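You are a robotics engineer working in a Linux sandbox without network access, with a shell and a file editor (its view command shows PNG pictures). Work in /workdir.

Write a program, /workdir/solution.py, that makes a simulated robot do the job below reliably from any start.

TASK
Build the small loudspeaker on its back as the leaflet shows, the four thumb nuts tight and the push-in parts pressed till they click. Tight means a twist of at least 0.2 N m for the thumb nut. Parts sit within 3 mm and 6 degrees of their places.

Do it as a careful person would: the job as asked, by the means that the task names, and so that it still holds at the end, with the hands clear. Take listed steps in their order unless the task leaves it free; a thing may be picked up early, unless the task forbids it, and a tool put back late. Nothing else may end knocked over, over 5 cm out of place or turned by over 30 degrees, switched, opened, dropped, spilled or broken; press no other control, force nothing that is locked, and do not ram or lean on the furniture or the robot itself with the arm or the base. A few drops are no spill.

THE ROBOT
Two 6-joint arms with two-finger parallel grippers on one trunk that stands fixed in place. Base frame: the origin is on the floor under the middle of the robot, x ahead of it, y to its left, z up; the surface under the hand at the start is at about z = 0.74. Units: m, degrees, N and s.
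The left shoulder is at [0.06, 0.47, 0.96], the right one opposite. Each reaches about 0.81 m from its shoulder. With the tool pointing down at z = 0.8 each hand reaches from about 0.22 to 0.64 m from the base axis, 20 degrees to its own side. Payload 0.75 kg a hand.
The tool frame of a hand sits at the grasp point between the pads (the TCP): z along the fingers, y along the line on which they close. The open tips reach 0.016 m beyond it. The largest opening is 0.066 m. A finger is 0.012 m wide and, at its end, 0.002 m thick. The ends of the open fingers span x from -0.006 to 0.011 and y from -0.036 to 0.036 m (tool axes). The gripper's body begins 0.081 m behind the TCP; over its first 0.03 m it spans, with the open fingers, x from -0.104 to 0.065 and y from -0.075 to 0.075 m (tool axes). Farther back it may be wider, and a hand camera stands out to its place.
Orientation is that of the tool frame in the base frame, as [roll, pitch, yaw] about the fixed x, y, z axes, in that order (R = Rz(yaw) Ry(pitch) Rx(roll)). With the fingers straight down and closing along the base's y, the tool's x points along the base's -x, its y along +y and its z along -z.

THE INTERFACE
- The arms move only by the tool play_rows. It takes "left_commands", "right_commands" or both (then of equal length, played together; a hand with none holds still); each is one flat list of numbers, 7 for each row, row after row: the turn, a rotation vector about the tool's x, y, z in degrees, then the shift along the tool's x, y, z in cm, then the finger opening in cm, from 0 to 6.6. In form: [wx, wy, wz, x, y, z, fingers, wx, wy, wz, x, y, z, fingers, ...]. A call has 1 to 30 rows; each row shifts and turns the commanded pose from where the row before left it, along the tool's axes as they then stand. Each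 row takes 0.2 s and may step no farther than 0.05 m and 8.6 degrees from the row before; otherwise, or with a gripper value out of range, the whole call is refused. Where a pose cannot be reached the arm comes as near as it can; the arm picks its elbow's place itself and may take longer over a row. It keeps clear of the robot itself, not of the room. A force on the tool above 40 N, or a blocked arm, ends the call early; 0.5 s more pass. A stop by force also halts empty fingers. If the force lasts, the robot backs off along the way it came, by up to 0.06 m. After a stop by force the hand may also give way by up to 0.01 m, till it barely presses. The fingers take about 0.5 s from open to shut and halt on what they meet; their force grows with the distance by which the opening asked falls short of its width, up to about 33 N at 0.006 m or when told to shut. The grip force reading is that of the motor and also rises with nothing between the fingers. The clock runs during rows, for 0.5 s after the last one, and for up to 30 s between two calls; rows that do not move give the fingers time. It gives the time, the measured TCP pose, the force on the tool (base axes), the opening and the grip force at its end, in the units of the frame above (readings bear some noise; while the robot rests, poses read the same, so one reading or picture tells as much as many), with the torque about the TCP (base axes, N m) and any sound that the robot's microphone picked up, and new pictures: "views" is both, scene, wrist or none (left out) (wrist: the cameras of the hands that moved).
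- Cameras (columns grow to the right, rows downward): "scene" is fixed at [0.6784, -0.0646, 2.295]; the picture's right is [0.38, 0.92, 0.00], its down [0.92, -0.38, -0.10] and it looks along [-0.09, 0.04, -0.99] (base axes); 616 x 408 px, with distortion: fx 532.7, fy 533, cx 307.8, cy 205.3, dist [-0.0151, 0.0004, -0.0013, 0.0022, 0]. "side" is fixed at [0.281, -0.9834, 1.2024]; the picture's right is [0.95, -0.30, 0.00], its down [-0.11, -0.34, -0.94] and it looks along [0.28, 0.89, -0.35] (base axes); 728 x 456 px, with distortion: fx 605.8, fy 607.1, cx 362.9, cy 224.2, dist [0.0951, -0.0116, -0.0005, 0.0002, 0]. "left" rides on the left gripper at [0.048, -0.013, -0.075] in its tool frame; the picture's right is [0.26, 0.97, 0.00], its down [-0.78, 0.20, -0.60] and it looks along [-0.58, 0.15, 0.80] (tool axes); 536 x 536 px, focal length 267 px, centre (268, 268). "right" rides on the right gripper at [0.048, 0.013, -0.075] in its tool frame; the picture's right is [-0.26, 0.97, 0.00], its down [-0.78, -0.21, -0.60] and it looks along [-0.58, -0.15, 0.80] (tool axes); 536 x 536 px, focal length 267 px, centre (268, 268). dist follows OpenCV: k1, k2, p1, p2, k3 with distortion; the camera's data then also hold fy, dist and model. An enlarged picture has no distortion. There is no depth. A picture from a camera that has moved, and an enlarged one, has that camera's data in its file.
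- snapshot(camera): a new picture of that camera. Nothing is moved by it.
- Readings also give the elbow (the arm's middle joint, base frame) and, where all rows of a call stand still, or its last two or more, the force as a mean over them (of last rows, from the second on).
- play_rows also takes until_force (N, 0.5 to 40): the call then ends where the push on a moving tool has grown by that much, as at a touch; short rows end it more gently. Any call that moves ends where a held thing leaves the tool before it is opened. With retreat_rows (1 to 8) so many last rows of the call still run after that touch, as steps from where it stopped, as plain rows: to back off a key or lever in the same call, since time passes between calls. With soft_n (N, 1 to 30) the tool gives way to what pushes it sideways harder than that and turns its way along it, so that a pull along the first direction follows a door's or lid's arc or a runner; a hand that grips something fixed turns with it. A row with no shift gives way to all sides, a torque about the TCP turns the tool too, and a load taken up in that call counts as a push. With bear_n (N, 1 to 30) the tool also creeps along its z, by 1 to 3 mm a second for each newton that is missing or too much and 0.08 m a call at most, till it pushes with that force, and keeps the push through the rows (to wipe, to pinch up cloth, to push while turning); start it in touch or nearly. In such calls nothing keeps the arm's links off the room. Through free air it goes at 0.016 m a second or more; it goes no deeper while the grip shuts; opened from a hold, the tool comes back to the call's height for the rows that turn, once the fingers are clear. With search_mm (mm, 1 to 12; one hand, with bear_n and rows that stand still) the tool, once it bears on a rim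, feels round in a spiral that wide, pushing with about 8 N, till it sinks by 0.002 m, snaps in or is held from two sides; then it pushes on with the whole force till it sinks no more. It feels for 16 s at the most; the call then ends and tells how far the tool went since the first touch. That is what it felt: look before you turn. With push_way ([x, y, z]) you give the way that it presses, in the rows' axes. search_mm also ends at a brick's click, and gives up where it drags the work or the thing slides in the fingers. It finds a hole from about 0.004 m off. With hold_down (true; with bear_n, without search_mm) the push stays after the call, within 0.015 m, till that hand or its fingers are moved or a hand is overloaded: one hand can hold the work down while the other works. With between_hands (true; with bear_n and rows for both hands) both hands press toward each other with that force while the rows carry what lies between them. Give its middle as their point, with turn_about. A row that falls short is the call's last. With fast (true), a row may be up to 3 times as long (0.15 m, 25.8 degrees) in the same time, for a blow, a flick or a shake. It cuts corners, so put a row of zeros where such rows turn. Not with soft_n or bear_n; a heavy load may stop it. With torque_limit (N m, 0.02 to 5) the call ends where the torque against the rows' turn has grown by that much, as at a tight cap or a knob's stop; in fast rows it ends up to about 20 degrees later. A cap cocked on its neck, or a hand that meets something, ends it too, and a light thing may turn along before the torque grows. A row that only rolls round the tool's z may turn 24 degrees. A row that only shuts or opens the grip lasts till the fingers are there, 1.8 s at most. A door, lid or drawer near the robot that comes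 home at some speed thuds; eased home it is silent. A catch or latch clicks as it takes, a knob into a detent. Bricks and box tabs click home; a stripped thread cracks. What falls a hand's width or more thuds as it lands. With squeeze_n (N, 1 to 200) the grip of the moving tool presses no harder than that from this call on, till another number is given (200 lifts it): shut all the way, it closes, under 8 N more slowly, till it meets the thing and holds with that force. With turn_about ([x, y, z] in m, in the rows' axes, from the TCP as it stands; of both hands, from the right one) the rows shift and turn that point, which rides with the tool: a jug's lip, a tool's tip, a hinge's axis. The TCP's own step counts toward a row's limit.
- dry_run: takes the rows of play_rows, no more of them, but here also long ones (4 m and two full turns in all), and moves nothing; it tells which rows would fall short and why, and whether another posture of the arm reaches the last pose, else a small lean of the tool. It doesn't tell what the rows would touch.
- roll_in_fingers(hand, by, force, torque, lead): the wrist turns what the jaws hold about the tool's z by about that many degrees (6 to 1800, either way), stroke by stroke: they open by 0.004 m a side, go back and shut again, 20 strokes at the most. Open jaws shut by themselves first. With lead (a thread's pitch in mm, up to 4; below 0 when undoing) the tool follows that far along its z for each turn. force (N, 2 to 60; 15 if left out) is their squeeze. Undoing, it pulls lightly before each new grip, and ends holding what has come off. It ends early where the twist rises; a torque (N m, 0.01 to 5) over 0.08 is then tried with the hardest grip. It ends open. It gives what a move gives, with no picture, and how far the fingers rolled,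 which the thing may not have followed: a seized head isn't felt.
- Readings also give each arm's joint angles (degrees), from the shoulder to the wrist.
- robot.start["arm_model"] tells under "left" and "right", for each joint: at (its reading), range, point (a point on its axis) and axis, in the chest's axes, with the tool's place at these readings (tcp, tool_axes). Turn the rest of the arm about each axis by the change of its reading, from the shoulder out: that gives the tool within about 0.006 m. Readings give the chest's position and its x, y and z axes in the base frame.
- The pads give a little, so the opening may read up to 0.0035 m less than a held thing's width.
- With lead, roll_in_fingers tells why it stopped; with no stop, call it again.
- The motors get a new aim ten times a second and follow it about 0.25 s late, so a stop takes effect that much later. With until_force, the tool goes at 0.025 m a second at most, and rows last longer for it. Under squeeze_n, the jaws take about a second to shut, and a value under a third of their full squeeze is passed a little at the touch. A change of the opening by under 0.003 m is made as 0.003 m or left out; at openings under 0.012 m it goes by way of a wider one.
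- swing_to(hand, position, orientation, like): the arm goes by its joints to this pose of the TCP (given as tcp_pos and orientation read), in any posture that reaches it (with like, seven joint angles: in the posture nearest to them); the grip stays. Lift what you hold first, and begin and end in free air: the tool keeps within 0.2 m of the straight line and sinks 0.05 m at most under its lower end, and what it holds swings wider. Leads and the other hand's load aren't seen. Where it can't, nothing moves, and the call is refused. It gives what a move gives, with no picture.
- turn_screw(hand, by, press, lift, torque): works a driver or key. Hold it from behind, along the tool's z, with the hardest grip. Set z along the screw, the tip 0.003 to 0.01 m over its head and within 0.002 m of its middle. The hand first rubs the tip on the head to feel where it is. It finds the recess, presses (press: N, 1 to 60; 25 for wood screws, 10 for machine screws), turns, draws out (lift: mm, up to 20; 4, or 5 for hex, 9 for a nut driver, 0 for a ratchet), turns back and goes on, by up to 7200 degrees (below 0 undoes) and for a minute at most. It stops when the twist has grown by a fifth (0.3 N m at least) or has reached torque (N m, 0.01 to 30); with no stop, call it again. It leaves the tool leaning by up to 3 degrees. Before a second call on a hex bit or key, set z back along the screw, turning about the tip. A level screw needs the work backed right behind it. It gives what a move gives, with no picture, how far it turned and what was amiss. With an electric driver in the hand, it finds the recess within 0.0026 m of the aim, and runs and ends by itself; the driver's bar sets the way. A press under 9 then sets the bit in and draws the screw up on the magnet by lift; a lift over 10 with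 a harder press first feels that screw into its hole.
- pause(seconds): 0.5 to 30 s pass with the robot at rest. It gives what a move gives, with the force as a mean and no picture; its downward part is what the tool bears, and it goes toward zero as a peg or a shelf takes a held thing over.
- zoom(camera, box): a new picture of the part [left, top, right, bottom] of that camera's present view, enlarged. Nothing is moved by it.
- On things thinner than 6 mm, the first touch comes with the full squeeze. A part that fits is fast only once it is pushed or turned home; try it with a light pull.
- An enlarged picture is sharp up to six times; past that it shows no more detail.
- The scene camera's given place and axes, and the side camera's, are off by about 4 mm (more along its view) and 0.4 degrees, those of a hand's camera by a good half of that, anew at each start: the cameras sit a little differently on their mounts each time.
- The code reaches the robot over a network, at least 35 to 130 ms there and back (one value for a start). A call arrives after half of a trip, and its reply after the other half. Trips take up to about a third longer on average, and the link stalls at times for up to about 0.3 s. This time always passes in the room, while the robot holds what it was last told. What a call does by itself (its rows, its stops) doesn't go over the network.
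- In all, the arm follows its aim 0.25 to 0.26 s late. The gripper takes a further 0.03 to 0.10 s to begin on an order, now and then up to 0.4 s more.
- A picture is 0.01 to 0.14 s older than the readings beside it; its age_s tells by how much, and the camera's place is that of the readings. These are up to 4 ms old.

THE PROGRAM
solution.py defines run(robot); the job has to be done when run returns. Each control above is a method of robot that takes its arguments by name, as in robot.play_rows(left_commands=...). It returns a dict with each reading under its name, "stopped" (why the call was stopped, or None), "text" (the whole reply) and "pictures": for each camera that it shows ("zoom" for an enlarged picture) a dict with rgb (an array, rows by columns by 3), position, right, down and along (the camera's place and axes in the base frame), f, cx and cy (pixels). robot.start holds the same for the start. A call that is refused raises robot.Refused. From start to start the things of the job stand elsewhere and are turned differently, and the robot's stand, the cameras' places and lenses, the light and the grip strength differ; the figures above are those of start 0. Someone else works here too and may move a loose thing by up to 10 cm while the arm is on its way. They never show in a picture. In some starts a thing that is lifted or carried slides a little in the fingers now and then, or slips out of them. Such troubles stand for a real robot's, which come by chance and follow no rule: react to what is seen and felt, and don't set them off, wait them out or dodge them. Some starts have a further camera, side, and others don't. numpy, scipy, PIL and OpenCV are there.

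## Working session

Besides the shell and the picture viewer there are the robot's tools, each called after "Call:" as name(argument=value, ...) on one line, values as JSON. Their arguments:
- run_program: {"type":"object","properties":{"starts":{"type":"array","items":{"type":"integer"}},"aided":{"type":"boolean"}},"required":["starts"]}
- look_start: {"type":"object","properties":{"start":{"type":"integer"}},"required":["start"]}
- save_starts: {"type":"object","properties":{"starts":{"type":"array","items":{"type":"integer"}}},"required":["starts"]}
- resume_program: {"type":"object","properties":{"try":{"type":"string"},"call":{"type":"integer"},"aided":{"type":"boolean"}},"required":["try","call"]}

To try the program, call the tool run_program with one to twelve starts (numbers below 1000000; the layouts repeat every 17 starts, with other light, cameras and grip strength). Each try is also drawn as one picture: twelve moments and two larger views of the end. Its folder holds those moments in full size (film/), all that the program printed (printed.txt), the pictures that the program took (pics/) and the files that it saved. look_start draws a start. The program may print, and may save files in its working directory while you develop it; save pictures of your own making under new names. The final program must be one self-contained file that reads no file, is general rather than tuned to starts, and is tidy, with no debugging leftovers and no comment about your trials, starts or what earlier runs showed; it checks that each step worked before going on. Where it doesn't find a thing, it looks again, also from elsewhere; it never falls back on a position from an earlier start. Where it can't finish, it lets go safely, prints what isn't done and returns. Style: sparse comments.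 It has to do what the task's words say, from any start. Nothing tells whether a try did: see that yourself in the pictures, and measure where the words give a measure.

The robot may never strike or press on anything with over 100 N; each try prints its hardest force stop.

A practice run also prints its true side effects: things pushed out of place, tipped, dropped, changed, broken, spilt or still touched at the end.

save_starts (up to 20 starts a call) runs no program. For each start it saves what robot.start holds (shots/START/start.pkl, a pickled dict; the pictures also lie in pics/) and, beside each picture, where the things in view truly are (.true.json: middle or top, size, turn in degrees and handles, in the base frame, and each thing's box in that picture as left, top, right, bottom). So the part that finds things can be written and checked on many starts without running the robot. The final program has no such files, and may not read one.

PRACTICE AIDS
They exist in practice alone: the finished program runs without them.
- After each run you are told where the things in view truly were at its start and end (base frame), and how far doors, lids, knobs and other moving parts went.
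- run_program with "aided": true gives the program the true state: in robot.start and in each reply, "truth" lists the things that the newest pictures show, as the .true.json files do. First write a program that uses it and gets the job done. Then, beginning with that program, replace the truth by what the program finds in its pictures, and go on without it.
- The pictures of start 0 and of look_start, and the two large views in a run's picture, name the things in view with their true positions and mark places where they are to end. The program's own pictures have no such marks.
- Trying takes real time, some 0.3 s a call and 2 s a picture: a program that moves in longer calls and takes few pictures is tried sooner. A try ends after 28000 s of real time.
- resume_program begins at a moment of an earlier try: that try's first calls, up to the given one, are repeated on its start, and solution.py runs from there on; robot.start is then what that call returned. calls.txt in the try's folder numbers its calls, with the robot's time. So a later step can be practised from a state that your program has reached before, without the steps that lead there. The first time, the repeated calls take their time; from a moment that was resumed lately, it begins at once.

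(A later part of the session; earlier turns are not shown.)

```bash
cd /workdir && cat src/c_parts.py src/h_survey.py
```

```text
WOOD, PLY, WALNUT, SLATE = (185, 140, 85), (175, 132, 80), (85, 58, 48), (72, 70, 75)
STEEL, BRASS, SHADED, COPPER, RED = (215, 210, 200), (205, 145, 25), (90, 62, 20), (150, 70, 25), (185, 52, 38)
GREEN, YELLOW, WHITE, FOAM = (55, 110, 62), (220, 170, 45), (225, 208, 185), (165, 150, 132)
BLACK, DARK, CONE, ALLOY, MIRROR = (55, 51, 49), (22, 20, 17), (138, 143, 124), (190, 182, 170), (170, 135, 88)
CORNERS = list(itertools.product((-1, 1), repeat=2))
STUDS = [(114 * i, 64 * j) for i, j in CORNERS]
RIM, FACE = 72, 84


def cabinet_shape():
    s = Shape().box((0, 0), (237, 137), (0, 10.3), PLY)
    for k in (-1, 1):
        s.box((0, 74.2 * k), (260, 11.6), (0, RIM), WALNUT).box((124.2 * k, 0), (11.6, 136.8), (0, RIM), WALNUT)
        s.box((28.5 * k - 50, 0), (3.5, 98.5), (10.3, 15.8), PLY)
    for k in (-1, 0, 1):
        s.box((-50, 47.5 * k), (53.5, 3.5), (10.3, 15.8), PLY)
    for i, j in CORNERS:
        s.box((111.4 * i, 61.4 * j), (14, 14), (10.3, 71.6), PLY)
        s.lathe((114 * i, 64 * j), (2.4, 71.6, STEEL), (2.4, 90, STEEL), (0, 91, None))
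        s.lathe((72 + 28 * i, 19.3 * j), (4.5, 10.3, WHITE), (4.5, 17, WHITE), (0, 17, None))
        if j < 0:
            s.lathe((72 + 28 * i, -19.3), (2.2, 17, WHITE), (2.2, 24.4, WHITE), (0, 24.4, None))
    return s


def covered_shape():
    """The cabinet as it looks under the baffle: of one colour with the baffle's sides, and dark within."""
    s = Shape().box((0, 0), (260, 160), (0, RIM - 0.1), SLATE).box((0, 0), (236, 136), (RIM - 1, RIM), DARK)
    for stud in STUDS:
        s.lathe(stud, (2.4, 71.6, STEEL), (2.4, 90, STEEL), (0, 91, None))
    return s


SHAPES = {
    "cabinet": cabinet_shape(),
    "covered": covered_shape(),
    "baffle": Shape()
    .box((0, 0), (260, 160), (0, 12), SLATE,
         [(x, y, 3.6) for x, y in STUDS] + [(-50, 0, 45.1), (58, 0, 18.7), (30, 50, 13.5), (30, -50, 13.5)])
    .lathe((108, 0), (4.8, 12, STEEL), (4.8, 14.2, STEEL), (2.4, 14.2, STEEL), (2.4, 24, STEEL), (0, 24, None)),
    "board": Shape()
    .box((0, 0), (72, 55), (0, 2.5), GREEN, [(28, -19, 3), (-28, -19, 3)])
    .box((27, 9), (7.9, 24), (2.5, 9.4), WHITE)
    .lathe((-27, 12), (5.4, 2.5, YELLOW), (5.4, 14.3, YELLOW), (0, 14.3, None))
    .lathe((0, 0), (16, 2.5, BLACK), (16, 4.7, BLACK), (14.7, 4.7, COPPER), (14.7, 23, BLACK), (16, 23, BLACK),
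           (16, 25, BLACK), (0, 25, None)),
    "block": Shape().box((0, 0), (49.4, 40.4), (0, 23.7), FOAM),
    "nut": Shape().lathe((0, 0), (9, 0, SHADED), (9, 4.5, SHADED), (13.05, 4.5, BRASS), (12.8, 14, BRASS),
                         (3.25, 14, BLACK), (3.25, 0, None)),
    "woofer": Shape().lathe((0, 0), (30, 0, BLACK), (30, 14, BLACK), (44, 44.5, BLACK), (54, 44.5, BLACK),
                            (54, 48.5, BLACK), (41, 48.5, DARK), (34.1, 46.3, CONE), (10.8, 40, COPPER),
                            (10.8, 61, COPPER), (7, 68, COPPER), (0, 71, None)),
    "tweeter": Shape().lathe((0, 0), (18.2, 0, MIRROR), (18.2, 30, ALLOY), (24.7, 30, ALLOY), (24.7, 30.5, ALLOY),
                             (22.5, 32, ALLOY), (10.6, 27, BLACK), (0, 28.7, None)),
    "vent": Shape().lathe((0, 0), (10, 0, RED), (11.9, 0, RED), (13.1, 1.8, RED), (13.1, 42.3, RED), (17, 42.3, RED),
                          (17, 51.4, RED), (13.9, 51.4, (90, 20, 12)), (10, 0, None)),
    "knob": Shape().lathe((0, 0), (8.6, 0, (95, 78, 60)), (7.9, 10.9, WHITE), (7.6, 19, WHITE), (0, 19, None)),
}


def fingers_shape(gap, whole=True):
    s = Shape()
    for k in (-1, 1):
        tip, middle, knee, root = ((z, xs, k * (gap / 2 / MM + np.array(ys))) for z, xs, ys in FINGER)
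        s.wedge(tip, middle)
        if whole:
            s.wedge(middle, knee).wedge(knee, root)
    return s


FINGER = [(15.2, (-1, 8.6), (0, 2.3)), (-20, (-13.6, 15.8), (3.4, 17.3)), (-44, (-22, 24), (5.3, 29)),
          (-81, (-25, 29), (7, 33))]
CLOUDS = {kind: np.vstack([shape.outline(EZ, lambda _: 0.015)[0], np.reshape(shape.lines, (-1, 3))])
          for kind, shape in SHAPES.items()}
BODY = np.array([p for xs, ys, zs in [((-25, 0, 30), range(-75, 76, 15), (-81,)),
                                      ((45, 65), (-25, -8, 8, 25), (-66, -85, -105)),
                                      ((-45, -65, -88, -110), (-24, 0, 24), (-100, -125))]
                 for p in itertools.product(xs, ys, zs)]) * MM
FINGER_CLOUD = fingers_shape(0).outline(EZ, lambda _: 0.009)[0]


def hand_cloud(gap):
    return np.vstack([BODY, FINGER_CLOUD + np.sign(FINGER_CLOUD[:, 1:2] + 1e-9) * EY * gap / 2])


class Grip:
    """Where the pads meet a part (mm) and the heading along which they close (None: any; AXIAL: along z).

    A grip with a penalty serves only to move the part nearer, not to fit it. At full stretch the fingers may
    lean (degrees), come in askew (degrees) and stop short of the point (mm).
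    """

    def __init__(self, point, heading, width, squeeze=200, penalty=0.0, spare=20, lean=53, skews=(), short=4):
        self.point, self.heading, self.width = np.array(point) * MM, heading, width * MM
        self.opening, self.squeeze, self.penalty = min(width + spare, 66) * MM, squeeze, penalty
        self.lean, self.skews, self.short = lean * DEG, np.radians([0, *skews, *(-a for a in skews)]), short * MM


AXIAL = "axial"
PAD, TIP = np.array([3, 0, 8.5]) * MM, np.array([3, 0, 15.2]) * MM
GRIPS = {
    "cabinet": [*(Grip((x, 74.2 * k, 56), 90, 11.6, spare=26, lean=30) for x in (-70, 0, 70) for k in (-1, 1)),
                *(Grip((124.2 * k, 0, 56), 0, 11.6, spare=26, lean=30) for k in (-1, 1))],
    "board": [*(Grip((0, 0, 16), heading, 29.4) for heading in (90, 70, 110)), Grip((0, 0, 24), None, 32, 25, 0.7)],
    "block": [Grip((0, 0, 18.5), 0, 49.4, 20, skews=(14,), short=10),
              Grip((0, 0, 15), 90, 40.4, 20, 0.1, spare=26, skews=(18, 34), short=12)],
    "baffle": [Grip((17.2, 0, 7), 0, 44.2, spare=16, lean=21),
               *(Grip((3.3, 33.3 * k, 7), 32 * k, 35.8, 200, 1, spare=12, lean=21) for k in (-1, 1)),
               *(Grip((-50, 62.5 * k, 7), 90, 35, 200, 2) for k in (-1, 1)),
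               *(Grip((30, 71.7 * k, 7), 90, 16.5, 200, 2.2, spare=12, lean=29) for k in (-1, 1)),
               Grip((103.4, 0, 7), 0, 53.3, 200, 2.4, lean=36), Grip((-112.5, 0, 7), 0, 35, 200, 2.6)],
    "nut": [Grip((0, 0, 10), None, 26, 25)],
    "woofer": [Grip((0, 0, 53), None, 21.6)],
    "tweeter": [Grip((0, 0, 30), None, 50)],
    "vent": [Grip((0, 0, 51), None, 34)],
    "knob": [Grip((0, 0, 14), None, 16.2)],
}
GRIPS_LYING = {
    "vent": [Grip((0, 0, 47), None, 34), Grip((0, 0, 27), None, 26.2, 25, 1.5, skews=(22, 36)),
             Grip((0, 0, 25.7), AXIAL, 51.4, 25, 2)],
    "nut": [Grip((0, 0, 10.5), None, 25, skews=(15,)), Grip((0, 0, 7), AXIAL, 14, 25, 1, skews=(15,))],
    "knob": [Grip((0, 0, 10), None, 16.2, skews=(22,)), Grip((0, 0, 9.5), AXIAL, 19, 25, 1, skews=(18,))],
}
# In the leaflet's order: where each part's foot goes, in the cabinet's frame (mm).
SEATS = [("board", (72, 0, 17)), ("block", (-50, -23.75, 10.3)), ("block", (-50, 23.75, 10.3)),
         ("baffle", (0, 0, RIM)), *(("nut", (*STUDS[k], FACE)) for k in (0, 3, 1, 2)),
         ("tweeter", (58, 0, FACE - 21.5)), ("woofer", (-50, 0, FACE - 44.5)),
         ("vent", (30, -50, FACE - 42.3)), ("vent", (30, 50, FACE - 42.3)), ("knob", (108, 0, FACE + 2.2))]
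# Height of each part's foot when it first meets the work (mm).
FIRST_TOUCH = {"board": 24.4, "block": 15.8, "baffle": 91, "nut": 91, "tweeter": FACE, "woofer": FACE - 36,
               "vent": FACE, "knob": RIM + 24}
WEIGHT = {"baffle": 3.7, "woofer": 7.0}
# The parts that click in: height of the face that the fingertips may press on, and their opening for it (mm).
PUSH_IN = {"board": (25, 0), "tweeter": (31.5, 42), "woofer": (70, 0), "vent": (51.4, 28.5), "knob": (19, 0)}
# Degrees by which a part is turned to and fro to find its seat.
TWIST = {"board": 4, "block": 4, "baffle": 1.5}
# Degrees by which a seated part may seem to lean.
SLANT = {"board": 3.5, "block": 5.5, "baffle": 2.8}
# The wrist's range for a stroke on a nut, how far a nut surely runs free and how far in all (degrees).
STROKE, FREE_RUN, THREAD = 157, 1800, 2180
AXIS = 0.0


class Part:
    """A part and its pose; one that is in or on the cabinet also has a seat, its pose in the cabinet's frame."""

    def __init__(self, kind, T, seat=None):
        self.kind, self.pose, self.shape, self.cloud = kind, T, SHAPES[kind], CLOUDS[kind]
        self.seat, self.fitted, self.visited = seat, False, []

    @property
    def place(self):
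        return self.pose[:3, 3]

    @property
    def upright(self):
        return self.pose[2, 2] > 0.7

    @property
    def round(self):
        return not self.shape.boxes

    @property
    def slant(self):
        return SLANT.get(self.kind, 9) * DEG

    @property
    def footprint(self):
        return outline_of(apply(self.pose, self.cloud))

    def begun(self, seat):
        """Whether it lies in this seat, or is a nut on its stud or a push-in part in its hole."""
        if self.seat is None:
            return False
        miss, rim = self.miss(self.seat, pose(seat)), FIRST_TOUCH[self.kind] * MM - seat[2]
        height = rim + 0.002 if self.kind == "nut" else rim - 0.002 if self.kind in PUSH_IN else 0.002
        return norm(miss[:2]) < 0.003 and miss[2] < height and norm(miss[3:5]) < 1.2 * self.slant

    def miss(self, T, place):
        """How far a pose is off a place, at the part's top, which is seen best."""
        top = pose(EZ * GRIPS[self.kind][0].point[2])
        return offset(T @ top, place @ top)


# ---------------------------------------------------------------- finding the parts

AREA = np.array([[0.17, -0.76], [0.95, 0.72]])
# Largest first: how many there are of each part, and by which angles it may lie tipped.
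STOCK = {"baffle": (1, [0]), "woofer": (1, [0]), "board": (1, [0]), "vent": (2, [85, 0]), "tweeter": (1, [0]),
         "block": (2, [0]), "nut": (4, [0]), "knob": (1, [0])}
TIPPED = {"nut": [90], "knob": [88]}
LEAST_WORTH = {"block": 1.12, "vent": 1.1, "nut": 0.85}
GLARES, SHADES = (0, (90, 110, 70), (100, 145, 190)), (0, (-85, -60, 0))


def flattened(tiles, eye, area):
    """Views from one place, joined into one that looks straight down, 1 mm to a pixel."""
    size = np.round((area[1] - area[0])[::-1] / MM).astype(int)
    centre = (area[1] - eye[:2])[::-1] / MM
    view = View({"rgb": np.zeros((*size[::-1], 3)), "f": (eye[2] - TABLE) / MM, "cx": centre[0], "cy": centre[1]},
                pose(eye, np.array([-EY, -EX, -EZ]).T))
    ground = view.on_plane(np.indices(size).T.reshape(-1, 2), TABLE)
    total, weight = np.zeros_like(view.rgb), np.full(view.rgb.shape[:2], 1e-6, np.float32)
    for tile in tiles:
        at = np.float32(tile.project(ground)[0]).reshape(*weight.shape, 2)
        share = np.clip(np.minimum(at, tile.size - 1 - at).min(2), 0, 12)
        total += cv2.remap(tile.rgb, at, None, cv2.INTER_LINEAR) * share[..., None]
        weight += share
    view.rgb = total / weight[..., None]
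    return view


def overhead_view(robot, correction):
    """The whole table, from enlarged pictures of the scene camera."""
    whole = View(robot.start["pictures"]["scene"])
    eye = whole.camera[:3, 3] + correction[:3]
    ground = np.array([(x, y, TABLE) for x in np.linspace(*AREA[:, 0], 60) for y in np.linspace(*AREA[:, 1], 110)])
    uv = whole.project(ground)[0]
    low, high = np.maximum(uv.min(0) - 4, 0).astype(int), np.minimum(uv.max(0) + 4, whole.size).astype(int)
    magnify = norm(eye - ground.mean(0)) / whole.f / (1.15 * MM)
    cuts = [np.linspace(a, b, int(np.ceil((b - a) * magnify / n)) + 1) for a, b, n in zip(low, high, whole.size)]
    tiles = []
    for (left, right), (top, bottom) in itertools.product(*(zip(c, c[1:]) for c in cuts)):
        if ((uv > (left, top)) & (uv < (right, bottom))).all(1).mean() > 0.002:
            box = np.clip([left - 4, top - 4, right + 4, bottom + 4], 0, np.tile(whole.size, 2)).astype(int)
            picture = robot.zoom(camera="scene", box=box.tolist())["pictures"]["zoom"]
            tiles.append(View(picture, nudged(camera_pose(picture), correction)))
    return flattened(tiles, eye, AREA)


def resting(kind, tilt, height=0.0):
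    """The pose of a part that rests with its middle above the origin, tipped by this angle."""
    T = pose(R=turn(EY * tilt * DEG))
    X = apply(T, CLOUDS[kind])
    return shifted(T, np.r_[-(X.min(0) + X.max(0))[:2] / 2, TABLE + height - X[:, 2].min()])


def settled(T, supports):
    """The baffle's pose where it comes down flat or leaning on the table and on these points."""
    flat = flat_pose(*T[:2, 3], TABLE, bearing(T[:3, 0]))
    half, X = CLOUDS["baffle"][:, :2].max(0), apply(inv(flat), supports)
    X = np.vstack([X[(np.abs(X[:, :2]) < half).all(1)], np.c_[CORNERS * half, np.zeros(4)]])
    a, b, c = linprog(EZ, -np.c_[X[:, :2], np.ones(len(X))], -X[:, 2], bounds=(None, None)).x
    return flat @ pose(EZ * c, turn_onto(EZ, np.array([-a, -b, 1])))


def tones(ratio):
    """Lightness and two hues of colours that are given as multiples of the table's."""
    mix = np.float32([[0.33, 0.33, 0.33], [2.2, -2.2, 0], [0.7, 0.7, -1.4]])
    return np.log(np.clip(ratio, 0.12, None), dtype=np.float32) @ mix.T


class Survey:
    """Finds parts in a flattened view by matching their likenesses, then their edges."""

    def __init__(self, view):
        self.view = view
        small = np.log(view.rgb[::4, ::4] + 4)
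        middle = small[small.shape[0] // 4:, small.shape[1] // 8:-small.shape[1] // 8]
        middle = middle[middle[..., 0] > middle[..., 2] + 0.25]
        wood = np.median(middle - middle.mean(1, keepdims=True), axis=0)
        woody = np.linalg.norm(small - small.mean(2, keepdims=True) - wood, axis=2) < 0.16
        woody = np.float32(woody & (small.mean(2) > np.median(middle.mean(1)) - 0.5))[..., None]
        ground = sum(w * cv2.GaussianBlur(np.dstack([small * woody, woody]), (0, 0), s) for s, w in ((7, 1), (35, 0.02)))
        ground = cv2.resize(np.exp(ground[..., :3] / (ground[..., 3:] + 1e-9)), tuple(view.size))
        self.tones = tones((view.rgb + 4) / ground)
        self.woody = cv2.resize(woody, tuple(view.size))
        self.maps = {cell: cv2.blur(self.tones, (cell, cell))[::cell, ::cell] for cell in (1, 2, 4)}
        self.explained = np.zeros(view.rgb.shape[:2], np.uint8)

    def pixels(self, kind, T):
        return outline_of(self.view.project(apply(T, CLOUDS[kind]))[0])

    def match(self, kind, T, reach, count=1):
        """Slides a part's likeness by up to reach (rows, columns); gives the best (score, pose) pairs."""
        uv = self.pixels(kind, T)
        cell = 4 if np.ptp(uv, axis=0).max() > 200 else 2 if kind not in ("nut", "knob") else 1
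        low, high = ((uv.min(0) - 6) // cell).astype(int), ((uv.max(0) + 6) // cell).astype(int) + 2
        grid = np.indices(high - low).T
        colour = self.view.render((grid + low).reshape(-1, 2) * cell, [(SHAPES[kind], T)])[1]
        margin = np.array(reach[::-1]) // cell
        frame = np.float32([[1, 0, margin[0] - low[0]], [0, 1, margin[1] - low[1]]])
        patch = cv2.warpAffine(self.maps[cell], frame, tuple(high - low + 2 * margin), flags=cv2.INTER_NEAREST)
        power = cv2.matchTemplate(patch ** 2, np.ones((*grid.shape[:2], 3), np.float32), cv2.TM_CCORR)
        brass, score = np.linalg.norm(colour - BRASS, axis=1, keepdims=True) < 20, 0
        for glare in (0,) if kind != "nut" else GLARES if T[2, 2] > 0.9 else SHADES:
            likeness = cv2.GaussianBlur(tones((colour + brass * glare) / WOOD).reshape(*grid.shape[:2], 3), (0, 0), 0.6)
            own = (likeness ** 2).sum()
            cross = cv2.matchTemplate(patch, likeness, cv2.TM_CCORR)
            score = np.maximum(score, cross / np.sqrt((power + 0.1 * own) * own / 1.1))
        nearness = (self.view.camera[2, 3] - apply(T, CLOUDS[kind].mean(0))[2]) / self.view.f
        found = []
        for _ in range(count):
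            _, best, _, at = cv2.minMaxLoc(score)
            du, dv = (at - margin) * cell * nearness
            found.append((best, shifted(T, (-dv, -du, 0))))
            cv2.circle(score, at, int(max(high - low) * 0.5), 0, -1)
        return found

    def plausible(self, kind, T):
        """Whether a part would lie here on bare table, clear of what has been found already."""
        body, ring = np.zeros((2, *self.explained.shape), np.uint8)
        corners = np.int32(self.pixels(kind, T))
        cv2.polylines(ring, [corners], True, 1, 50)
        cv2.fillConvexPoly(body, corners, 1)
        ring = (ring > body) & (self.explained == 0)
        return body.any() and ring.any() and self.explained[body > 0].mean() < 0.45 and self.woody[ring].mean() > 0.45

    def candidates(self, kind, rest, count):
        span = 0 if abs(rest[2, 2]) > 0.99 and not SHAPES[kind].boxes else 180 if kind == "block" else 360
        step = 10 if kind in ("cabinet", "baffle") else 20
        (width, height), found, tried, places = self.view.size, [], [], []
        strips = self.view.on_plane([(width * k / 6, height / 2) for k in (1, 3, 5)], TABLE)
        for (x, y, _), yaw in itertools.product(strips, range(0, span + (not span), step)):
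            T = flat_pose(x, y, 0, yaw * DEG) @ rest
            found += self.match(kind, T, (height // 2 - 24, width // 6 + 12), 2 * count + (2 if span else 8))
        for score, T in sorted(found, key=lambda f: -f[0]):
            place = T @ inv(rest)
            if score > 0.3 and len(places) < 2 * count + 2 and all(norm(place[:3, 3] - p) > 0.025 for p in tried):
                tried.append(place[:3, 3])
                if self.plausible(kind, T):
                    places.append(place)
        return [self.refine(kind, place, rest, span) for place in places]

    def refine(self, kind, place, rest, span):
        """The best pose near a place, with its worth; a part's two ends are told apart here."""
        results = []
        for flip in (0, 180) if span == 360 else (0,):
            score, T = max((self.match(kind, place @ flat_pose(0, 0, 0, (flip + a) * DEG) @ rest, (16, 16))[0]
                            for a in ((-10, -5, 0, 5, 10) if span else (0,))), key=lambda f: f[0])
            cov = spread(4, 4, 4, 3, 3, 3) if kind == "baffle" else spread(3, 3, 0.3, 0.2, 0.2, 4)
            fit = self.view.fit(SHAPES[kind], T, cov, reach=8 if SHAPES[kind].boxes else 4)
            results.append((score + 0.5 * fit.quality, fit.pose))
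        log("cand", kind, results[0][1][:2, 3], [np.round(r[0], 2) for r in results])  #D
        return max(results, key=lambda r: r[0])

    def explain(self, part):
        cv2.fillConvexPoly(self.explained, np.int32(self.pixels(part.kind, part.pose)), 1)

    def find(self, kind, count, tilts, height=0.0):
        found = [pair for tilt in tilts for pair in self.candidates(kind, resting(kind, tilt, height), count)]
        parts = []
        for worth, T in sorted(found, key=lambda f: -f[0]):
            if worth > LEAST_WORTH.get(kind, 1.0) and len(parts) < count and self.plausible(kind, T):
                parts.append(Part(kind, T))
                self.explain(parts[-1])
                log("found", kind, T[:3, 3], T[:3, 2], round(worth, 2))  #D
        return parts

    def find_leaning(self, lost, parts):
        """Finds the baffle near where it fell, among the parts that lay there before."""
        supports = np.vstack([apply(p.pose, p.cloud) for p in parts if p.kind != "baffle"])
        steps, guesses = np.linspace(-0.1, 0.1, 6), []
        for x, y, yaw in itertools.product(steps, steps, range(-30, 31, 10)):
            guesses += self.match("baffle", settled(lost.pose @ flat_pose(x, y, 0, yaw * DEG), supports), (24, 24))
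        others = [(p.shape, p.pose) for p in parts if p.kind == "cabinet"]
        fit = max((self.view.fit(lost.shape, T, spread(8, 8, 10, 7, 7, 5), others, reach=16)
                   for _, T in sorted(guesses, key=lambda g: -g[0])[:10]), key=lambda f: f.quality)
        log("LEANING", fit.quality, fit.pose[:3, 3], fit.pose[:3, 2])  #D
        return [Part("baffle", fit.pose)] * (fit.quality > 0.55)

    def find_on_work(self, kind, cabinet, height, parts, seat):
        """Finds a part that has fallen onto the cabinet or into it, apart from its seat."""
        shape, others, starts = SHAPES[kind], [(p.shape, p.pose) for p in parts], []
        for tilt in STOCK[kind][1] + TIPPED.get(kind, []):
            rest = resting(kind, tilt, height - TABLE)
            yaws = range(0, 360 if tilt or shape.boxes else 1, 20)
            for x, y, yaw in itertools.product(np.linspace(-0.1, 0.1, 5), (-0.05, 0, 0.05), yaws):
                starts.append(self.view.coarse(shape, cabinet.pose @ flat_pose(x, y, 0, yaw * DEG) @ rest, others, 36))
        fits = [self.view.fit(shape, T, spread(3, 3, 3, 4, 4, 8), others) for T, _ in sorted(starts, key=lambda s: -s[1])[:15]]
        for fit in sorted(fits, key=lambda f: -f.quality):
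            part = Part(kind, fit.pose)
            part.seat, middle = inv(cabinet.pose) @ fit.pose, apply(fit.pose, part.cloud.mean(0))
            free = all(norm((middle - p.place)[:2]) > 0.02 for p in parts if p.kind not in ("cabinet", "baffle"))
            log("ON WORK", kind, fit.quality, fit.count, part.seat[:3, 3], part.seat[2, 2], free)  #D
            if fit.quality > 0.74 and free and norm((part.seat[:3, 3] - seat)[:2]) > 0.008:
                return [part]
        return []

    def clutter(self):
        """Points on the table that show edges of other things."""
        smooth = cv2.GaussianBlur(self.tones[..., 0], (0, 0), 1.5)
        known = cv2.dilate(self.explained, cv2.getStructuringElement(cv2.MORPH_ELLIPSE, (41, 41)))
        _, labels, stats, _ = cv2.connectedComponentsWithStats(np.uint8((np.hypot(*np.gradient(smooth)) > 0.025) > known))
        edges = (labels > 0) & (stats[labels, cv2.CC_STAT_AREA] > 120)
        return self.view.on_plane(np.argwhere(edges[::2, ::2])[:, ::-1] * 2, TABLE)[:, :2]
```

```bash
cd /workdir && sed -n 275,335p src/j_job.py && cat src/g_plan.py src/z_debug.py x0.py
```

```text
        part.visited.append(part.place)

    def clear_hands(self):
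        """Sets back whatever a hand still holds, and lifts the hands."""
        for arm in self.arms:
            if arm.load and (arm.load is self.cabinet or arm.load.seat is not None or arm.snags > 1):
                self.let_go(arm)
            elif arm.load:
                arm.snags += 1
                arm.rise(0.03)
                self.put_down(arm, arm.origin)
            elif not arm.parked:
                arm.set_fingers(max(arm.opening, arm.gap + 0.012))
                arm.rise(0.03)

    def haul(self, grasp, way):
        """Draws the cabinet along. Its wall lags askew in the fingers, by an angle that their opening tells."""
        arm, cabinet = grasp.arm, self.cabinet
        self.take(cabinet, grasp)
        first, shut = arm.command @ inv(arm.aim(way[0] @ grasp.tool)), arm.gap
        arm.play(*((first @ arm.aim(T @ grasp.tool), 0.012) for T in way[1:]))
        for k in range(4):
            pads, lag = apply(arm.pose, PAD), -np.sign(arm.twist) * np.arctan((arm.gap - shut) / 0.016)
            arm.hold = inv(arm.pose) @ flat_pose(*pads, lag) @ shifted(arm.pose @ arm.taken, -pads)
            T = way[-1] @ inv(arm.hold)
            miss = offset(T, arm.pose) * (1, 1, 0, 0, 0, 1)
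            log("LAG", lag / DEG, *mmdeg(miss))  #D
            if k == 3 or norm(miss[:2]) + 0.1 * abs(miss[5]) < 0.005 or abs(lag) > 30 * DEG or arm.strain(T) == np.inf:
                break
            arm.play((nudged(arm.command, miss), 0.008))
        self.let_go(arm)
        cabinet.pose = self.calibration.work = flat_pose(*cabinet.place[:2], TABLE, bearing(cabinet.pose[:3, 0]))
        self.calibration.loosen(12, 6)
        if not self.see_work(self.view_from(arm, cabinet.place, 0.21)):
            raise Trouble("the cabinet is not where it was")

    def move_cabinet(self):
        """Draws the cabinet over the table to where both hands reach it."""
        cabinet, bench = self.cabinet, self.bench
        for hauls in range(6):
            site = bench.site(cabinet, 0.3 + 0.5 * hauls)
            miss = offset(site, cabinet.pose)
            log("CABINET miss", miss[:3] * 1000, miss[5] / DEG)  #D
            if norm(miss[:2]) < 0.006 and abs(miss[5]) < 3 * DEG:
                return
            self.make_room(bench.swept(cabinet, site), site)
            plan = bench.haul(cabinet, shifted(site, EX * 0.008 * (abs(miss[5]) > 20 * DEG)))
            if plan is None:
                break
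            log("HAUL", plan[0].arm.side, plan[0].grip.point, plan[0].tilt / DEG, len(plan[1]))  #D
            self.haul(*plan)
            truth_of(self, "cabinet")  #D
        raise Trouble("the cabinet could not be drawn within reach")

    def fetch(self, kind, seat):
        """Takes up a part so that it can be seated; gives the arm and the part's pose in the cabinet."""
        bench = self.bench
        fitters = bench.fitters(kind, self.cabinet.pose, seat)
        for _ in range(8):
            part = min(bench.loose(kind), key=lambda p: (p.seat is None, bench.work_left(p.place, p.pose[:3, 2], fitters)))
            grasp = bench.direct(part, self.cabinet.pose, seat)


# ---------------------------------------------------------------- planning

ROOM = np.array([[0.21, -0.52], [0.68, 0.56]])
CELL = 0.004
TILTS = np.radians([0, -10, 10, -20, 20, -28, 28, -35, 35, -41, 41, -47, 47, -52, 52])
REGRASP = 1.6
GYRATION = 0.085  # the mean lever of the table's friction on the cabinet


class Grasp:
    """An arm, a grip, and the tool's pose in the part's frame before and after the fingers shut."""

    def __init__(self, arm, grip, taking, tool, tilt, cost):
        self.arm, self.grip, self.taking, self.tool, self.tilt, self.cost = arm, grip, taking, tool, tilt, cost


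def cheapest(options, surcharge, tries=400, slack=0.0):
    """Of (cost, option) pairs the best, or one within slack of it, with a surcharge that is slow to work out."""
    best = (np.inf, None)
    for cost, option in sorted(options, key=lambda o: o[0])[:tries]:
        if cost + slack >= best[0]:
            break
        best = min(best, (cost + surcharge(option), option), key=lambda o: o[0])
    return best


def glide(start, goal, share):
    """The cabinet's pose on its way over the table, clear of the robot's stand."""
    step = offset(goal, start) * share
    T = nudged(start, step * (1, 1, 0, 0, 0, 1))
    return shifted(T, EX * max(0, STAND[0] + 0.02 - apply(T, CLOUDS["cabinet"])[:, 0].min()))


def cramped(cabinet):
    """Whether the cabinet is so near the robot's stand that the baffle might come down on that."""
    return cabinet.footprint[:, 0].min() < STAND[0] + 0.003


class Bench:
    """What lies where, and how the hands can get at it."""

    def __init__(self, arms):
        self.arms, self.parts, self.reserved = arms, [], []
        self.clutter, self.unseen = np.zeros((0, 2)), None

    def of_kind(self, kind):
        return [p for p in self.parts if p.kind == kind]

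    def loose(self, kind=None):
        return [p for p in self.parts if not p.fitted and p.kind != "cabinet" and kind in (None, p.kind)]

    def missing(self, kind):
        return max(0, STOCK[kind][0] - len(self.of_kind(kind)))

    def others(self, view, *skip):
        """The bodies that may hide the first of these parts."""
        box = view.project(apply(skip[0].pose, skip[0].cloud))[0]
        seen = [(p, view.project(apply(p.pose, p.cloud))[0]) for p in self.parts if p not in skip]
        return [(p.shape, p.pose) for p, uv in seen if (uv.min(0) < box.max(0)).all() and (uv.max(0) > box.min(0)).all()]

    def clearance(self, X, skip):
        room = [0.06, np.maximum(X[:, 0] - STAND[0], X[:, 2] - STAND[1]).min()]
        for part in self.parts:
            near = X[np.linalg.norm(X - part.place, axis=1) < np.linalg.norm(part.cloud, axis=1).max() + 0.06]
            if part not in skip and len(near):
                room.append(part.shape.distance(apply(inv(part.pose), near)))
        return min(room)

    def crowding(self, T, opening, skip, least=0.002):
        X = apply(T, hand_cloud(opening))
        room = min(self.clearance(X, skip), X[:len(BODY), 2].min() - TABLE - 0.006)
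        cost = (max(0, 0.016 - room) / 0.01) ** 2 + (max(0, 0.007 - room) / 0.003) ** 2
        return np.inf if room < least else cost + max(0, X[:, 1].max() - 0.61) * 30

    def grasps(self, part, arms):
        """All grasps within the arms' range, with a cost that leaves out how crowded they are."""
        found, up = [], part.pose[:3, 2] if part.upright else EZ
        across = unit(np.cross(EZ, part.pose[:3, 2]))
        floor = TABLE if part.seat is None else apply(part.pose, part.cloud)[:, 2].min() + 0.001
        for grip in GRIPS[part.kind] if part.upright else GRIPS_LYING.get(part.kind, ()):
            if part.upright:
                headings = range(0, 180, 15) if grip.heading is None else [grip.heading]
                lines = [part.pose[:3, :3] @ level(a * DEG) for a in headings]
            else:
                lines = [np.cross(across, EZ) if grip.heading == AXIAL else across]
            point = apply(part.pose, grip.point)
            for line, sign, tilt in itertools.product(lines, (-1, 1), TILTS[np.abs(TILTS) <= grip.lean]):
                y, z = sign * line, turn(line * tilt) @ -up
                R = np.c_[np.cross(y, z), y, z]
                T = pose(point - R @ PAD, R)
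                T = shifted(T, EZ * max(0, floor + 0.002 - apply(T, FINGER_CLOUD)[:, 2].min()))
                for arm, twist in itertools.product(arms, grip.skews):
                    for short in (0, grip.short) if abs(tilt) > 40 * DEG else (0,):
                        tool = shifted(T, -short * level(bearing(z)))
                        taking = pose(point, turn(EZ * twist)) @ shifted(tool, -point)
                        cost = arm.strain(taking, WEIGHT.get(part.kind, 0)) + abs(tilt) + grip.penalty + 3 * abs(twist)
                        if cost < np.inf:
                            found.append(Grasp(arm, grip, inv(part.pose) @ taking, inv(part.pose) @ tool, tilt,
                                               cost + 2.5 * (short > 0)))
        return found

    def grasp_crowding(self, part, grasp, least=0.002):
        return self.crowding(part.pose @ grasp.taking, grasp.grip.opening, [part], least)

    def varied_grasps(self, part):
        """The best few grasps for each arm and tilt."""
        every, chosen = sorted(self.grasps(part, self.arms), key=lambda g: g.cost), []
        for arm, tilt in itertools.product(self.arms, set(np.abs(TILTS))):
            alike = [g for g in every if g.arm is arm and abs(g.tilt) == tilt][:24]
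            for grasp in alike:
                grasp.cost += self.grasp_crowding(part, grasp)
            chosen += sorted((g for g in alike if g.cost < np.inf), key=lambda g: g.cost)[:4]
        return chosen

    def seat_for(self, part, grasp, work, seat):
        """The cost of seating a part with this grasp, and its pose in the cabinet's frame."""
        def options():
            yaws = np.arange(0, 360, 15) if part.round else (0, 180) if part.kind == "block" else (0,)
            if part.kind == "nut":
                yaws = [grasp.arm.joints(work @ pose(seat) @ grasp.tool)[5] / DEG + STROKE - 5]
            for yaw in yaws:
                S = pose(seat, turn(EZ * yaw * DEG))
                T = work @ S @ grasp.tool
                outward = (S @ grasp.tool)[:2, 0] @ seat[:2] / 0.1
                high = shifted(T, EZ * (FIRST_TOUCH[part.kind] * MM - seat[2] + 0.008))
                yield grasp.arm.strain(high) + 0.4 * (1.3 - outward), S

        skip = [part, *self.of_kind("baffle")]
        return cheapest(options(), lambda S: min(2, 0.3 * self.crowding(work @ S @ grasp.tool, grasp.grip.opening, skip)))

    def direct(self, part, work, seat):
        """A grasp with which an arm can both take the part and seat it, or None; less choosy after each move."""
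        if not part.upright:
            return None
        least, lean = 0.002 if part.visited or part.seat is not None else 0.006, 0.4 * (len(part.visited) > 2)
        grasps = self.grasps(part, self.fitters(part.kind, work, seat))
        options = [(g.cost, g) for g in grasps if g.grip.penalty == 0 and abs(g.tilt) <= lean * (part.kind == "baffle")]
        return cheapest(options, lambda g: self.grasp_crowding(part, g, least) + self.seat_for(part, g, work, seat)[0])[1]

    def fitters(self, kind, work, seat):
        reach = {arm: arm.radius(apply(work, seat + GRIPS[kind][0].point)) for arm in self.arms}
        return [arm for arm in self.arms if reach[arm] < max(0.578, min(reach.values()) + 1e-6)]

    def free_room(self, skip):
        """Gives a function that tells how far points on the table are from the nearest thing but these."""
        def cells(p):
            return np.round((p[..., :2] - ROOM[0] + 0.1) / CELL).astype(np.int32)

        free = np.ones(cells(ROOM[1] + 0.1)[::-1], np.uint8)
        for part in self.parts:
            if part not in skip:
                corners = cells(part.footprint)
                cv2.fillConvexPoly(free, corners, 0)
                cv2.polylines(free, [corners], True, 0, 9 if part.kind == "cabinet" else 1)
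        at = cells(self.clutter)
        at = at[((at >= 0) & (at < free.shape[::-1])).all(1)]
        free[at[:, 1], at[:, 0]] = 0
        if self.unseen is not None and skip[0].kind != "baffle":
            cv2.fillConvexPoly(free, cells(self.unseen), 0)
        for area in self.reserved:
            cv2.fillConvexPoly(free, cells(area), 0)
            cv2.polylines(free, [cells(area)], True, 0, 9)
        distance = cv2.distanceTransform(free, cv2.DIST_L2, 5) * CELL

        def room(p):
            at = np.clip(cells(p), 0, np.array(free.shape[::-1]) - 1)
            inside = ((p[..., :2] > ROOM[0]) & (p[..., :2] < ROOM[1])).all(-1)
            return distance[at[..., 1], at[..., 0]] * inside

        return room

    def work_left(self, p, axis, fitters):
        """How much more handling a part needs that rests at p with its axis pointing this way."""
        def fetch(r):
            near = (np.clip(r - 0.51, 0, None) / 0.07) ** 2 + (np.clip(0.33 - r, 0, None) / 0.05) ** 2
            return np.where(r < 0.565, near, REGRASP * (1 + (r > 0.67)) + 6 * (r - 0.5))

        if axis[2] > 0.9:
            return np.min([fetch(arm.radius(p)) for arm in fitters], axis=0)
        return REGRASP + np.min([fetch(arm.radius(p + 0.17 * axis)) + 0.5 * REGRASP * (arm not in fitters)
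                                 + (unit((arm.shoulder - p)[..., :2]) @ axis[:2]) ** 2 for arm in self.arms], axis=0)

    def relay(self, part, fitters):
        """A grasp and a resting pose on the table from which the part is easier to fit; None if there is none.

        The baffle may be given a place that has to be cleared first.
        """
        movable = [p for p in self.loose() if part.kind == "baffle" and p is not part]
        grasps, room, bare = self.varied_grasps(part), self.free_room([part]), self.free_room([part, *movable])
        spots = np.array([(x, y, 0) for x in np.arange(0.23, 0.66, 0.015) for y in np.arange(-0.5, 0.55, 0.015)])
        stood = pose(EZ * TABLE, turn_onto(part.pose[:3, 2], EZ) @ part.pose[:3, :3])
        options, now = [], self.work_left(part.place, part.pose[:3, 2], fitters)
        lying = shifted(part.pose, np.r_[-part.place[:2], TABLE - apply(part.pose, part.cloud)[:, 2].min()])
        for rest, yaw in itertools.product([stood] + [lying] * (not part.upright), np.radians(np.arange(0, 360, 20))):
            rest = flat_pose(0, 0, 0, yaw) @ rest
            rim = outline_of(apply(rest, part.cloud))
            rim = np.vstack([rim * k + np.roll(rim, 1, axis=0) * (1 - k) for k in np.arange(0, 1, 0.06)])
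            footprint = np.unique(np.round(np.vstack([rim * k for k in (1, 0.7, 0.4, 0.1)]) / CELL), axis=0) * CELL
            gap = room(spots[:, None, :2] + footprint).min(1)
            covered = sum((np.abs((p.place - spots) @ rest[:3, :2]) < part.cloud[:, :2].max(0) + p.cloud[:, :2].max() + 0.016)
                          .all(1) for p in movable) * (gap <= 0.012)
            if movable:
                gap = np.where(covered, bare(spots[:, None, :2] + footprint).min(1), gap)
            left = self.work_left(spots, rest[:3, 2], fitters)
            tried = sum(np.linalg.norm((spots - p)[:, :2], axis=1) < 0.04 for p in part.visited)
            cost = (np.where(gap > 0.012, (np.clip(0.045 - gap, 0, None) / 0.03) ** 2, np.inf) + REGRASP * covered + tried
                    + left + 1.5 * (left > REGRASP) + 5 * (left > max(now - 1, 0.8))
                    + np.linalg.norm((spots - part.place)[:, :2], axis=1))
            for grasp in grasps:
                T = rest @ grasp.tool
                wrist = spots + T[:3, 3] - WRIST * T[:3, 2] - grasp.arm.shoulder
                far = np.linalg.norm(wrist, axis=1)
                total = cost + np.where((far < 0.594) & (far > 0.3), (np.clip(far - 0.56, 0, None) / 0.05) ** 2, np.inf)
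                if T[2, 2] < -0.55:
                    for k in np.argsort(total)[:24:3]:
                        options.append((total[k] + grasp.cost, (grasp, shifted(rest, spots[k]))))

        def next_grasp(rest):
            moved = Part(part.kind, rest)
            if moved.upright:
                last = self.work_left(moved.place, EZ, fitters) < REGRASP
                useful = [g for g in self.grasps(moved, fitters if last else self.arms) if g.grip.penalty == last * g.tilt == 0]
            else:
                useful = [g for g in self.grasps(moved, self.arms) if g.tool[2, 2] < -0.55]
            crowding = cheapest([(g.cost, g) for g in useful],
                                lambda g: self.crowding(rest @ g.taking, g.grip.opening, [part]), 12)[0]
            return min(3, 0.3 * crowding)

        def surcharge(option):
            grasp, rest = option
            cost = grasp.arm.strain(rest @ grasp.tool, WEIGHT.get(part.kind, 0))
            if cost < np.inf:
                cost += self.crowding(rest @ grasp.tool, grasp.grip.opening, [part])
            if cost < np.inf:
                key = rest.round(3).tobytes()
                onward[key] = onward[key] if key in onward else next_grasp(rest)
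                cost += onward[key]
            return cost

        onward = {}
        return cheapest(options, surcharge, 1500, 0.35)[1]

    def site(self, cabinet, inertia):
        """Where the cabinet should stand so that the hands reach all its seats from straight above."""
        def reach_cost(arm, p):
            r = arm.radius(p)
            return np.inf if r > 0.572 else (max(0, r - 0.53) / 0.05) ** 2

        owners = {kind: [min(self.arms, key=lambda arm: arm.radius(p.place)) for p in self.loose(kind)] for kind in GRIPS}

        def fitting_cost(T):
            total = 0
            for kind, seat in SEATS:
                handover = 5 * REGRASP if kind == "baffle" else REGRASP
                point = apply(T, np.array(seat) * MM + GRIPS[kind][0].point)
                total += min(reach_cost(arm, point) + handover * np.mean([o is not arm for o in owners[kind]] or [0])
                             for arm in self.arms)
            return total

        staying = 30 * max(0, cabinet.place[0] - STAND[0] - 0.11) + 20 * cramped(cabinet) - inertia
        options = [(fitting_cost(cabinet.pose) + staying, cabinet.pose)]
        for yaw, y in itertools.product(np.radians([90, 270]), np.arange(-0.2, 0.2, 0.01)):
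            T = flat_pose(0, y, TABLE, yaw)
            T = shifted(T, EX * (STAND[0] + 0.025 - apply(T, cabinet.cloud)[:, 0].min()))
            options.append((fitting_cost(T) + 1.5 * abs(offset(T, cabinet.pose)[5]), T))

        def surcharge(T):
            return sum(10 if p.kind == "baffle" else 0.7 * REGRASP for p in self.in_the_way(self.swept(cabinet, T)))

        return cheapest(options, surcharge)[1]

    def swept(self, cabinet, goal):
        way = [apply(glide(cabinet.pose, goal, k), cabinet.cloud) for k in np.linspace(0, 1, 7)]
        return outline_of(np.vstack([*way, apply(goal, cabinet.cloud * (1.09, 1.15, 1))]))

    def in_the_way(self, area):
        return [part for part in self.loose()
                if max(cv2.pointPolygonTest(area, p.tolist(), True) for p in part.footprint) > -0.012]

    def haul(self, cabinet, goal):
        """The grasp on a wall that takes the cabinet farthest toward its site, and the poses on that way."""
        way = [glide(cabinet.pose, goal, k) for k in np.linspace(0, 1, 11)]
        (dx, dy, *_, angle), options = offset(goal, cabinet.pose), []
        for grasp in self.grasps(cabinet, self.arms):
            strains = list(itertools.takewhile(np.isfinite, (grasp.arm.strain(T @ grasp.tool) for T in way)))
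            x, y, _ = way[5][:3, :3] @ grasp.grip.point
            wrench = abs(GYRATION ** 2 * angle - x * dy + y * dx) / norm([dx, dy, GYRATION * angle])
            if len(strains) > 1:
                cost = grasp.cost + 1.5 * max(strains) + 0.6 * (len(way) - len(strains)) + 6 * wrench
                options.append((cost, (grasp, way[:len(strains)])))
        return cheapest(options, lambda o: max(self.crowding(T @ o[0].tool, 0.03, [cabinet]) for T in o[1][::2]))[1]


import pickle, time, base64, traceback
np.set_printoptions(precision=3, suppress=True, linewidth=200)
FITS, CALLS, CAP = [], [0], [1700]
LOG = []
def log(*a):
    LOG.append(' '.join(str(np.round(x, 3) if isinstance(x, (float, np.ndarray)) else x) for x in (CALLS[0], *a)))
def flush():
    open('log.txt', 'w').write('\n'.join(LOG) + '\n'); pickle.dump(FITS, open('fits.pkl', 'wb'))
def register():
    import sys, types
    m = sys.modules['sol'] = types.ModuleType('sol')
    for k, v in list(globals().items()):
        if isinstance(v, type) and v.__module__ == __name__: v.__module__ = 'sol'; setattr(m, k, v)
def resume(robot):
    register()
    if not RESUME: return None
    job = pickle.loads(base64.b64decode(RESUME[1])); CALLS[0] = RESUME[0]; attach(job, robot); return job
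def log_fit(view, shape, prior, fit, others):
    name = lambda s: ([k for k, v in SHAPES.items() if v is s] + ['fingers'])[0]
    d = offset(fit.pose, prior)
    log('fit', len(FITS), name(shape), 'q', round(fit.quality, 2), 'n', fit.count, *mmdeg(d))
    FITS.append(dict(call=CALLS[0], key=view.key, camera=view.camera, kind=name(shape), prior=prior, pose=fit.pose, quality=fit.quality,
                     gap=view.arm.gap if view.arm else None, tool=view.arm.pose if view.arm else None, others=[(name(s), T) for s, T in others]))
KIND = {'speaker cabinet': 'cabinet', 'damping block': 'block', 'speaker baffle': 'baffle', 'crossover board': 'board', 'thumb nut': 'nut', 'woofer': 'woofer', 'tweeter': 'tweeter', 'bass vent': 'vent', 'level knob': 'knob'}
def truepose(t):
    k = KIND[t['name']]; c = np.array(t['centre'])
    if t['tilt'] > 45:
        R = turn(EZ * (t['yaw'] + 180) * DEG) @ turn(EY * t['tilt'] * DEG); return pose(c - R[:, 2] * t['size'][2] / 2, R)
    return flat_pose(c[0], c[1], c[2] - t['size'][2] / 2 if k == 'baffle' else t['foot_top_z'][0], t['yaw'] * DEG)
class Counted:
    def __init__(s, robot): s.robot, s.start, s.Refused, s.truth = robot, robot.start, robot.Refused, robot.start.get('truth')
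    def __getattr__(s, n):
        def f(**kw):
            CALLS[0] += 1
            r = getattr(s.robot, n)(**kw)
            if r.get('truth'): s.truth = r['truth']
            if r.get('time_s', 0) > CAP[0]: raise TimeoutError('overtime')
            return r
        return f
def checkpoint(job, tag):
    robot = job.robot
    for o in (job, *job.arms): o.robot = None
    for p in job.bench.parts + [a.lost for a in job.arms if a.lost]: p.shape = None
    pickle.dump(job, open(f'ck_{CALLS[0]}.pkl', 'wb'))
    attach(job, robot)
    log('CHECKPOINT', tag); flush()
def attach(job, robot):
    for o in (job, *job.arms): o.robot = robot
    for p in job.bench.parts + [a.lost for a in job.arms if a.lost]: p.shape = SHAPES[p.kind]
    if job.anchor is not job.cabinet: job.cabinet.shape = SHAPES['covered']
def truth_of(job, kind, near=None):
    L = [t for t in job.robot.truth or [] if KIND.get(t['name']) == kind]
    if near is not None: L = sorted(L, key=lambda t: norm(t['centre'] - near))[:1]
    for t in L: log('TRUTH', kind, t['centre'], t['yaw'], t['tilt'], t['foot_top_z'])
def mmdeg(d): return [' '.join('%.1f' % x for x in v).join('[]') for v in (d[:3] * 1000, d[3:] / DEG)]
def log_call(arm, r):
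    extra = [l for l in r['text'].splitlines() if not l.startswith(('left_', 'right_', 'chest', 'time_s')) or len(l) > 90]
    extra = [l for l in extra if 'joints allow' not in l and l.strip()]
    log('call', arm.side[0], r['time_s'], (arm.reading[:3, 3] * 1000).round(1), round(arm.gap * 1000, 1), r[arm.side + '_ft_force'], r[arm.side + '_ft_torque'][2], r[arm.side + '_joint angles'][-1], *extra)

def run(robot):
    global AXIS
    robot = Counted(robot); t0 = time.process_time(); AXIS = 0.0015 * (int(robot.start['left_tcp_pos'][0] * 1e4 + .5) % 2); log('AXIS', AXIS * 1000)
    job = resume(robot) or Job(robot)
    try:
        try:
            if job.cabinet is None: job.prepare()
            elif job.done == 0: job.persist(job.move_cabinet)
            job.assemble()
        except Trouble as trouble: print(f"Not done ({trouble}): " + ", ".join(kind for kind, _ in SEATS[job.done:]))
        checkpoint(job, 'end')
        job.leave()
    except Exception: log(traceback.format_exc()); print(traceback.format_exc()[-300:])
    print('troubles', sum('TROUBLE' in l for l in LOG), 'cpu', round(time.process_time() - t0))
    flush()
```

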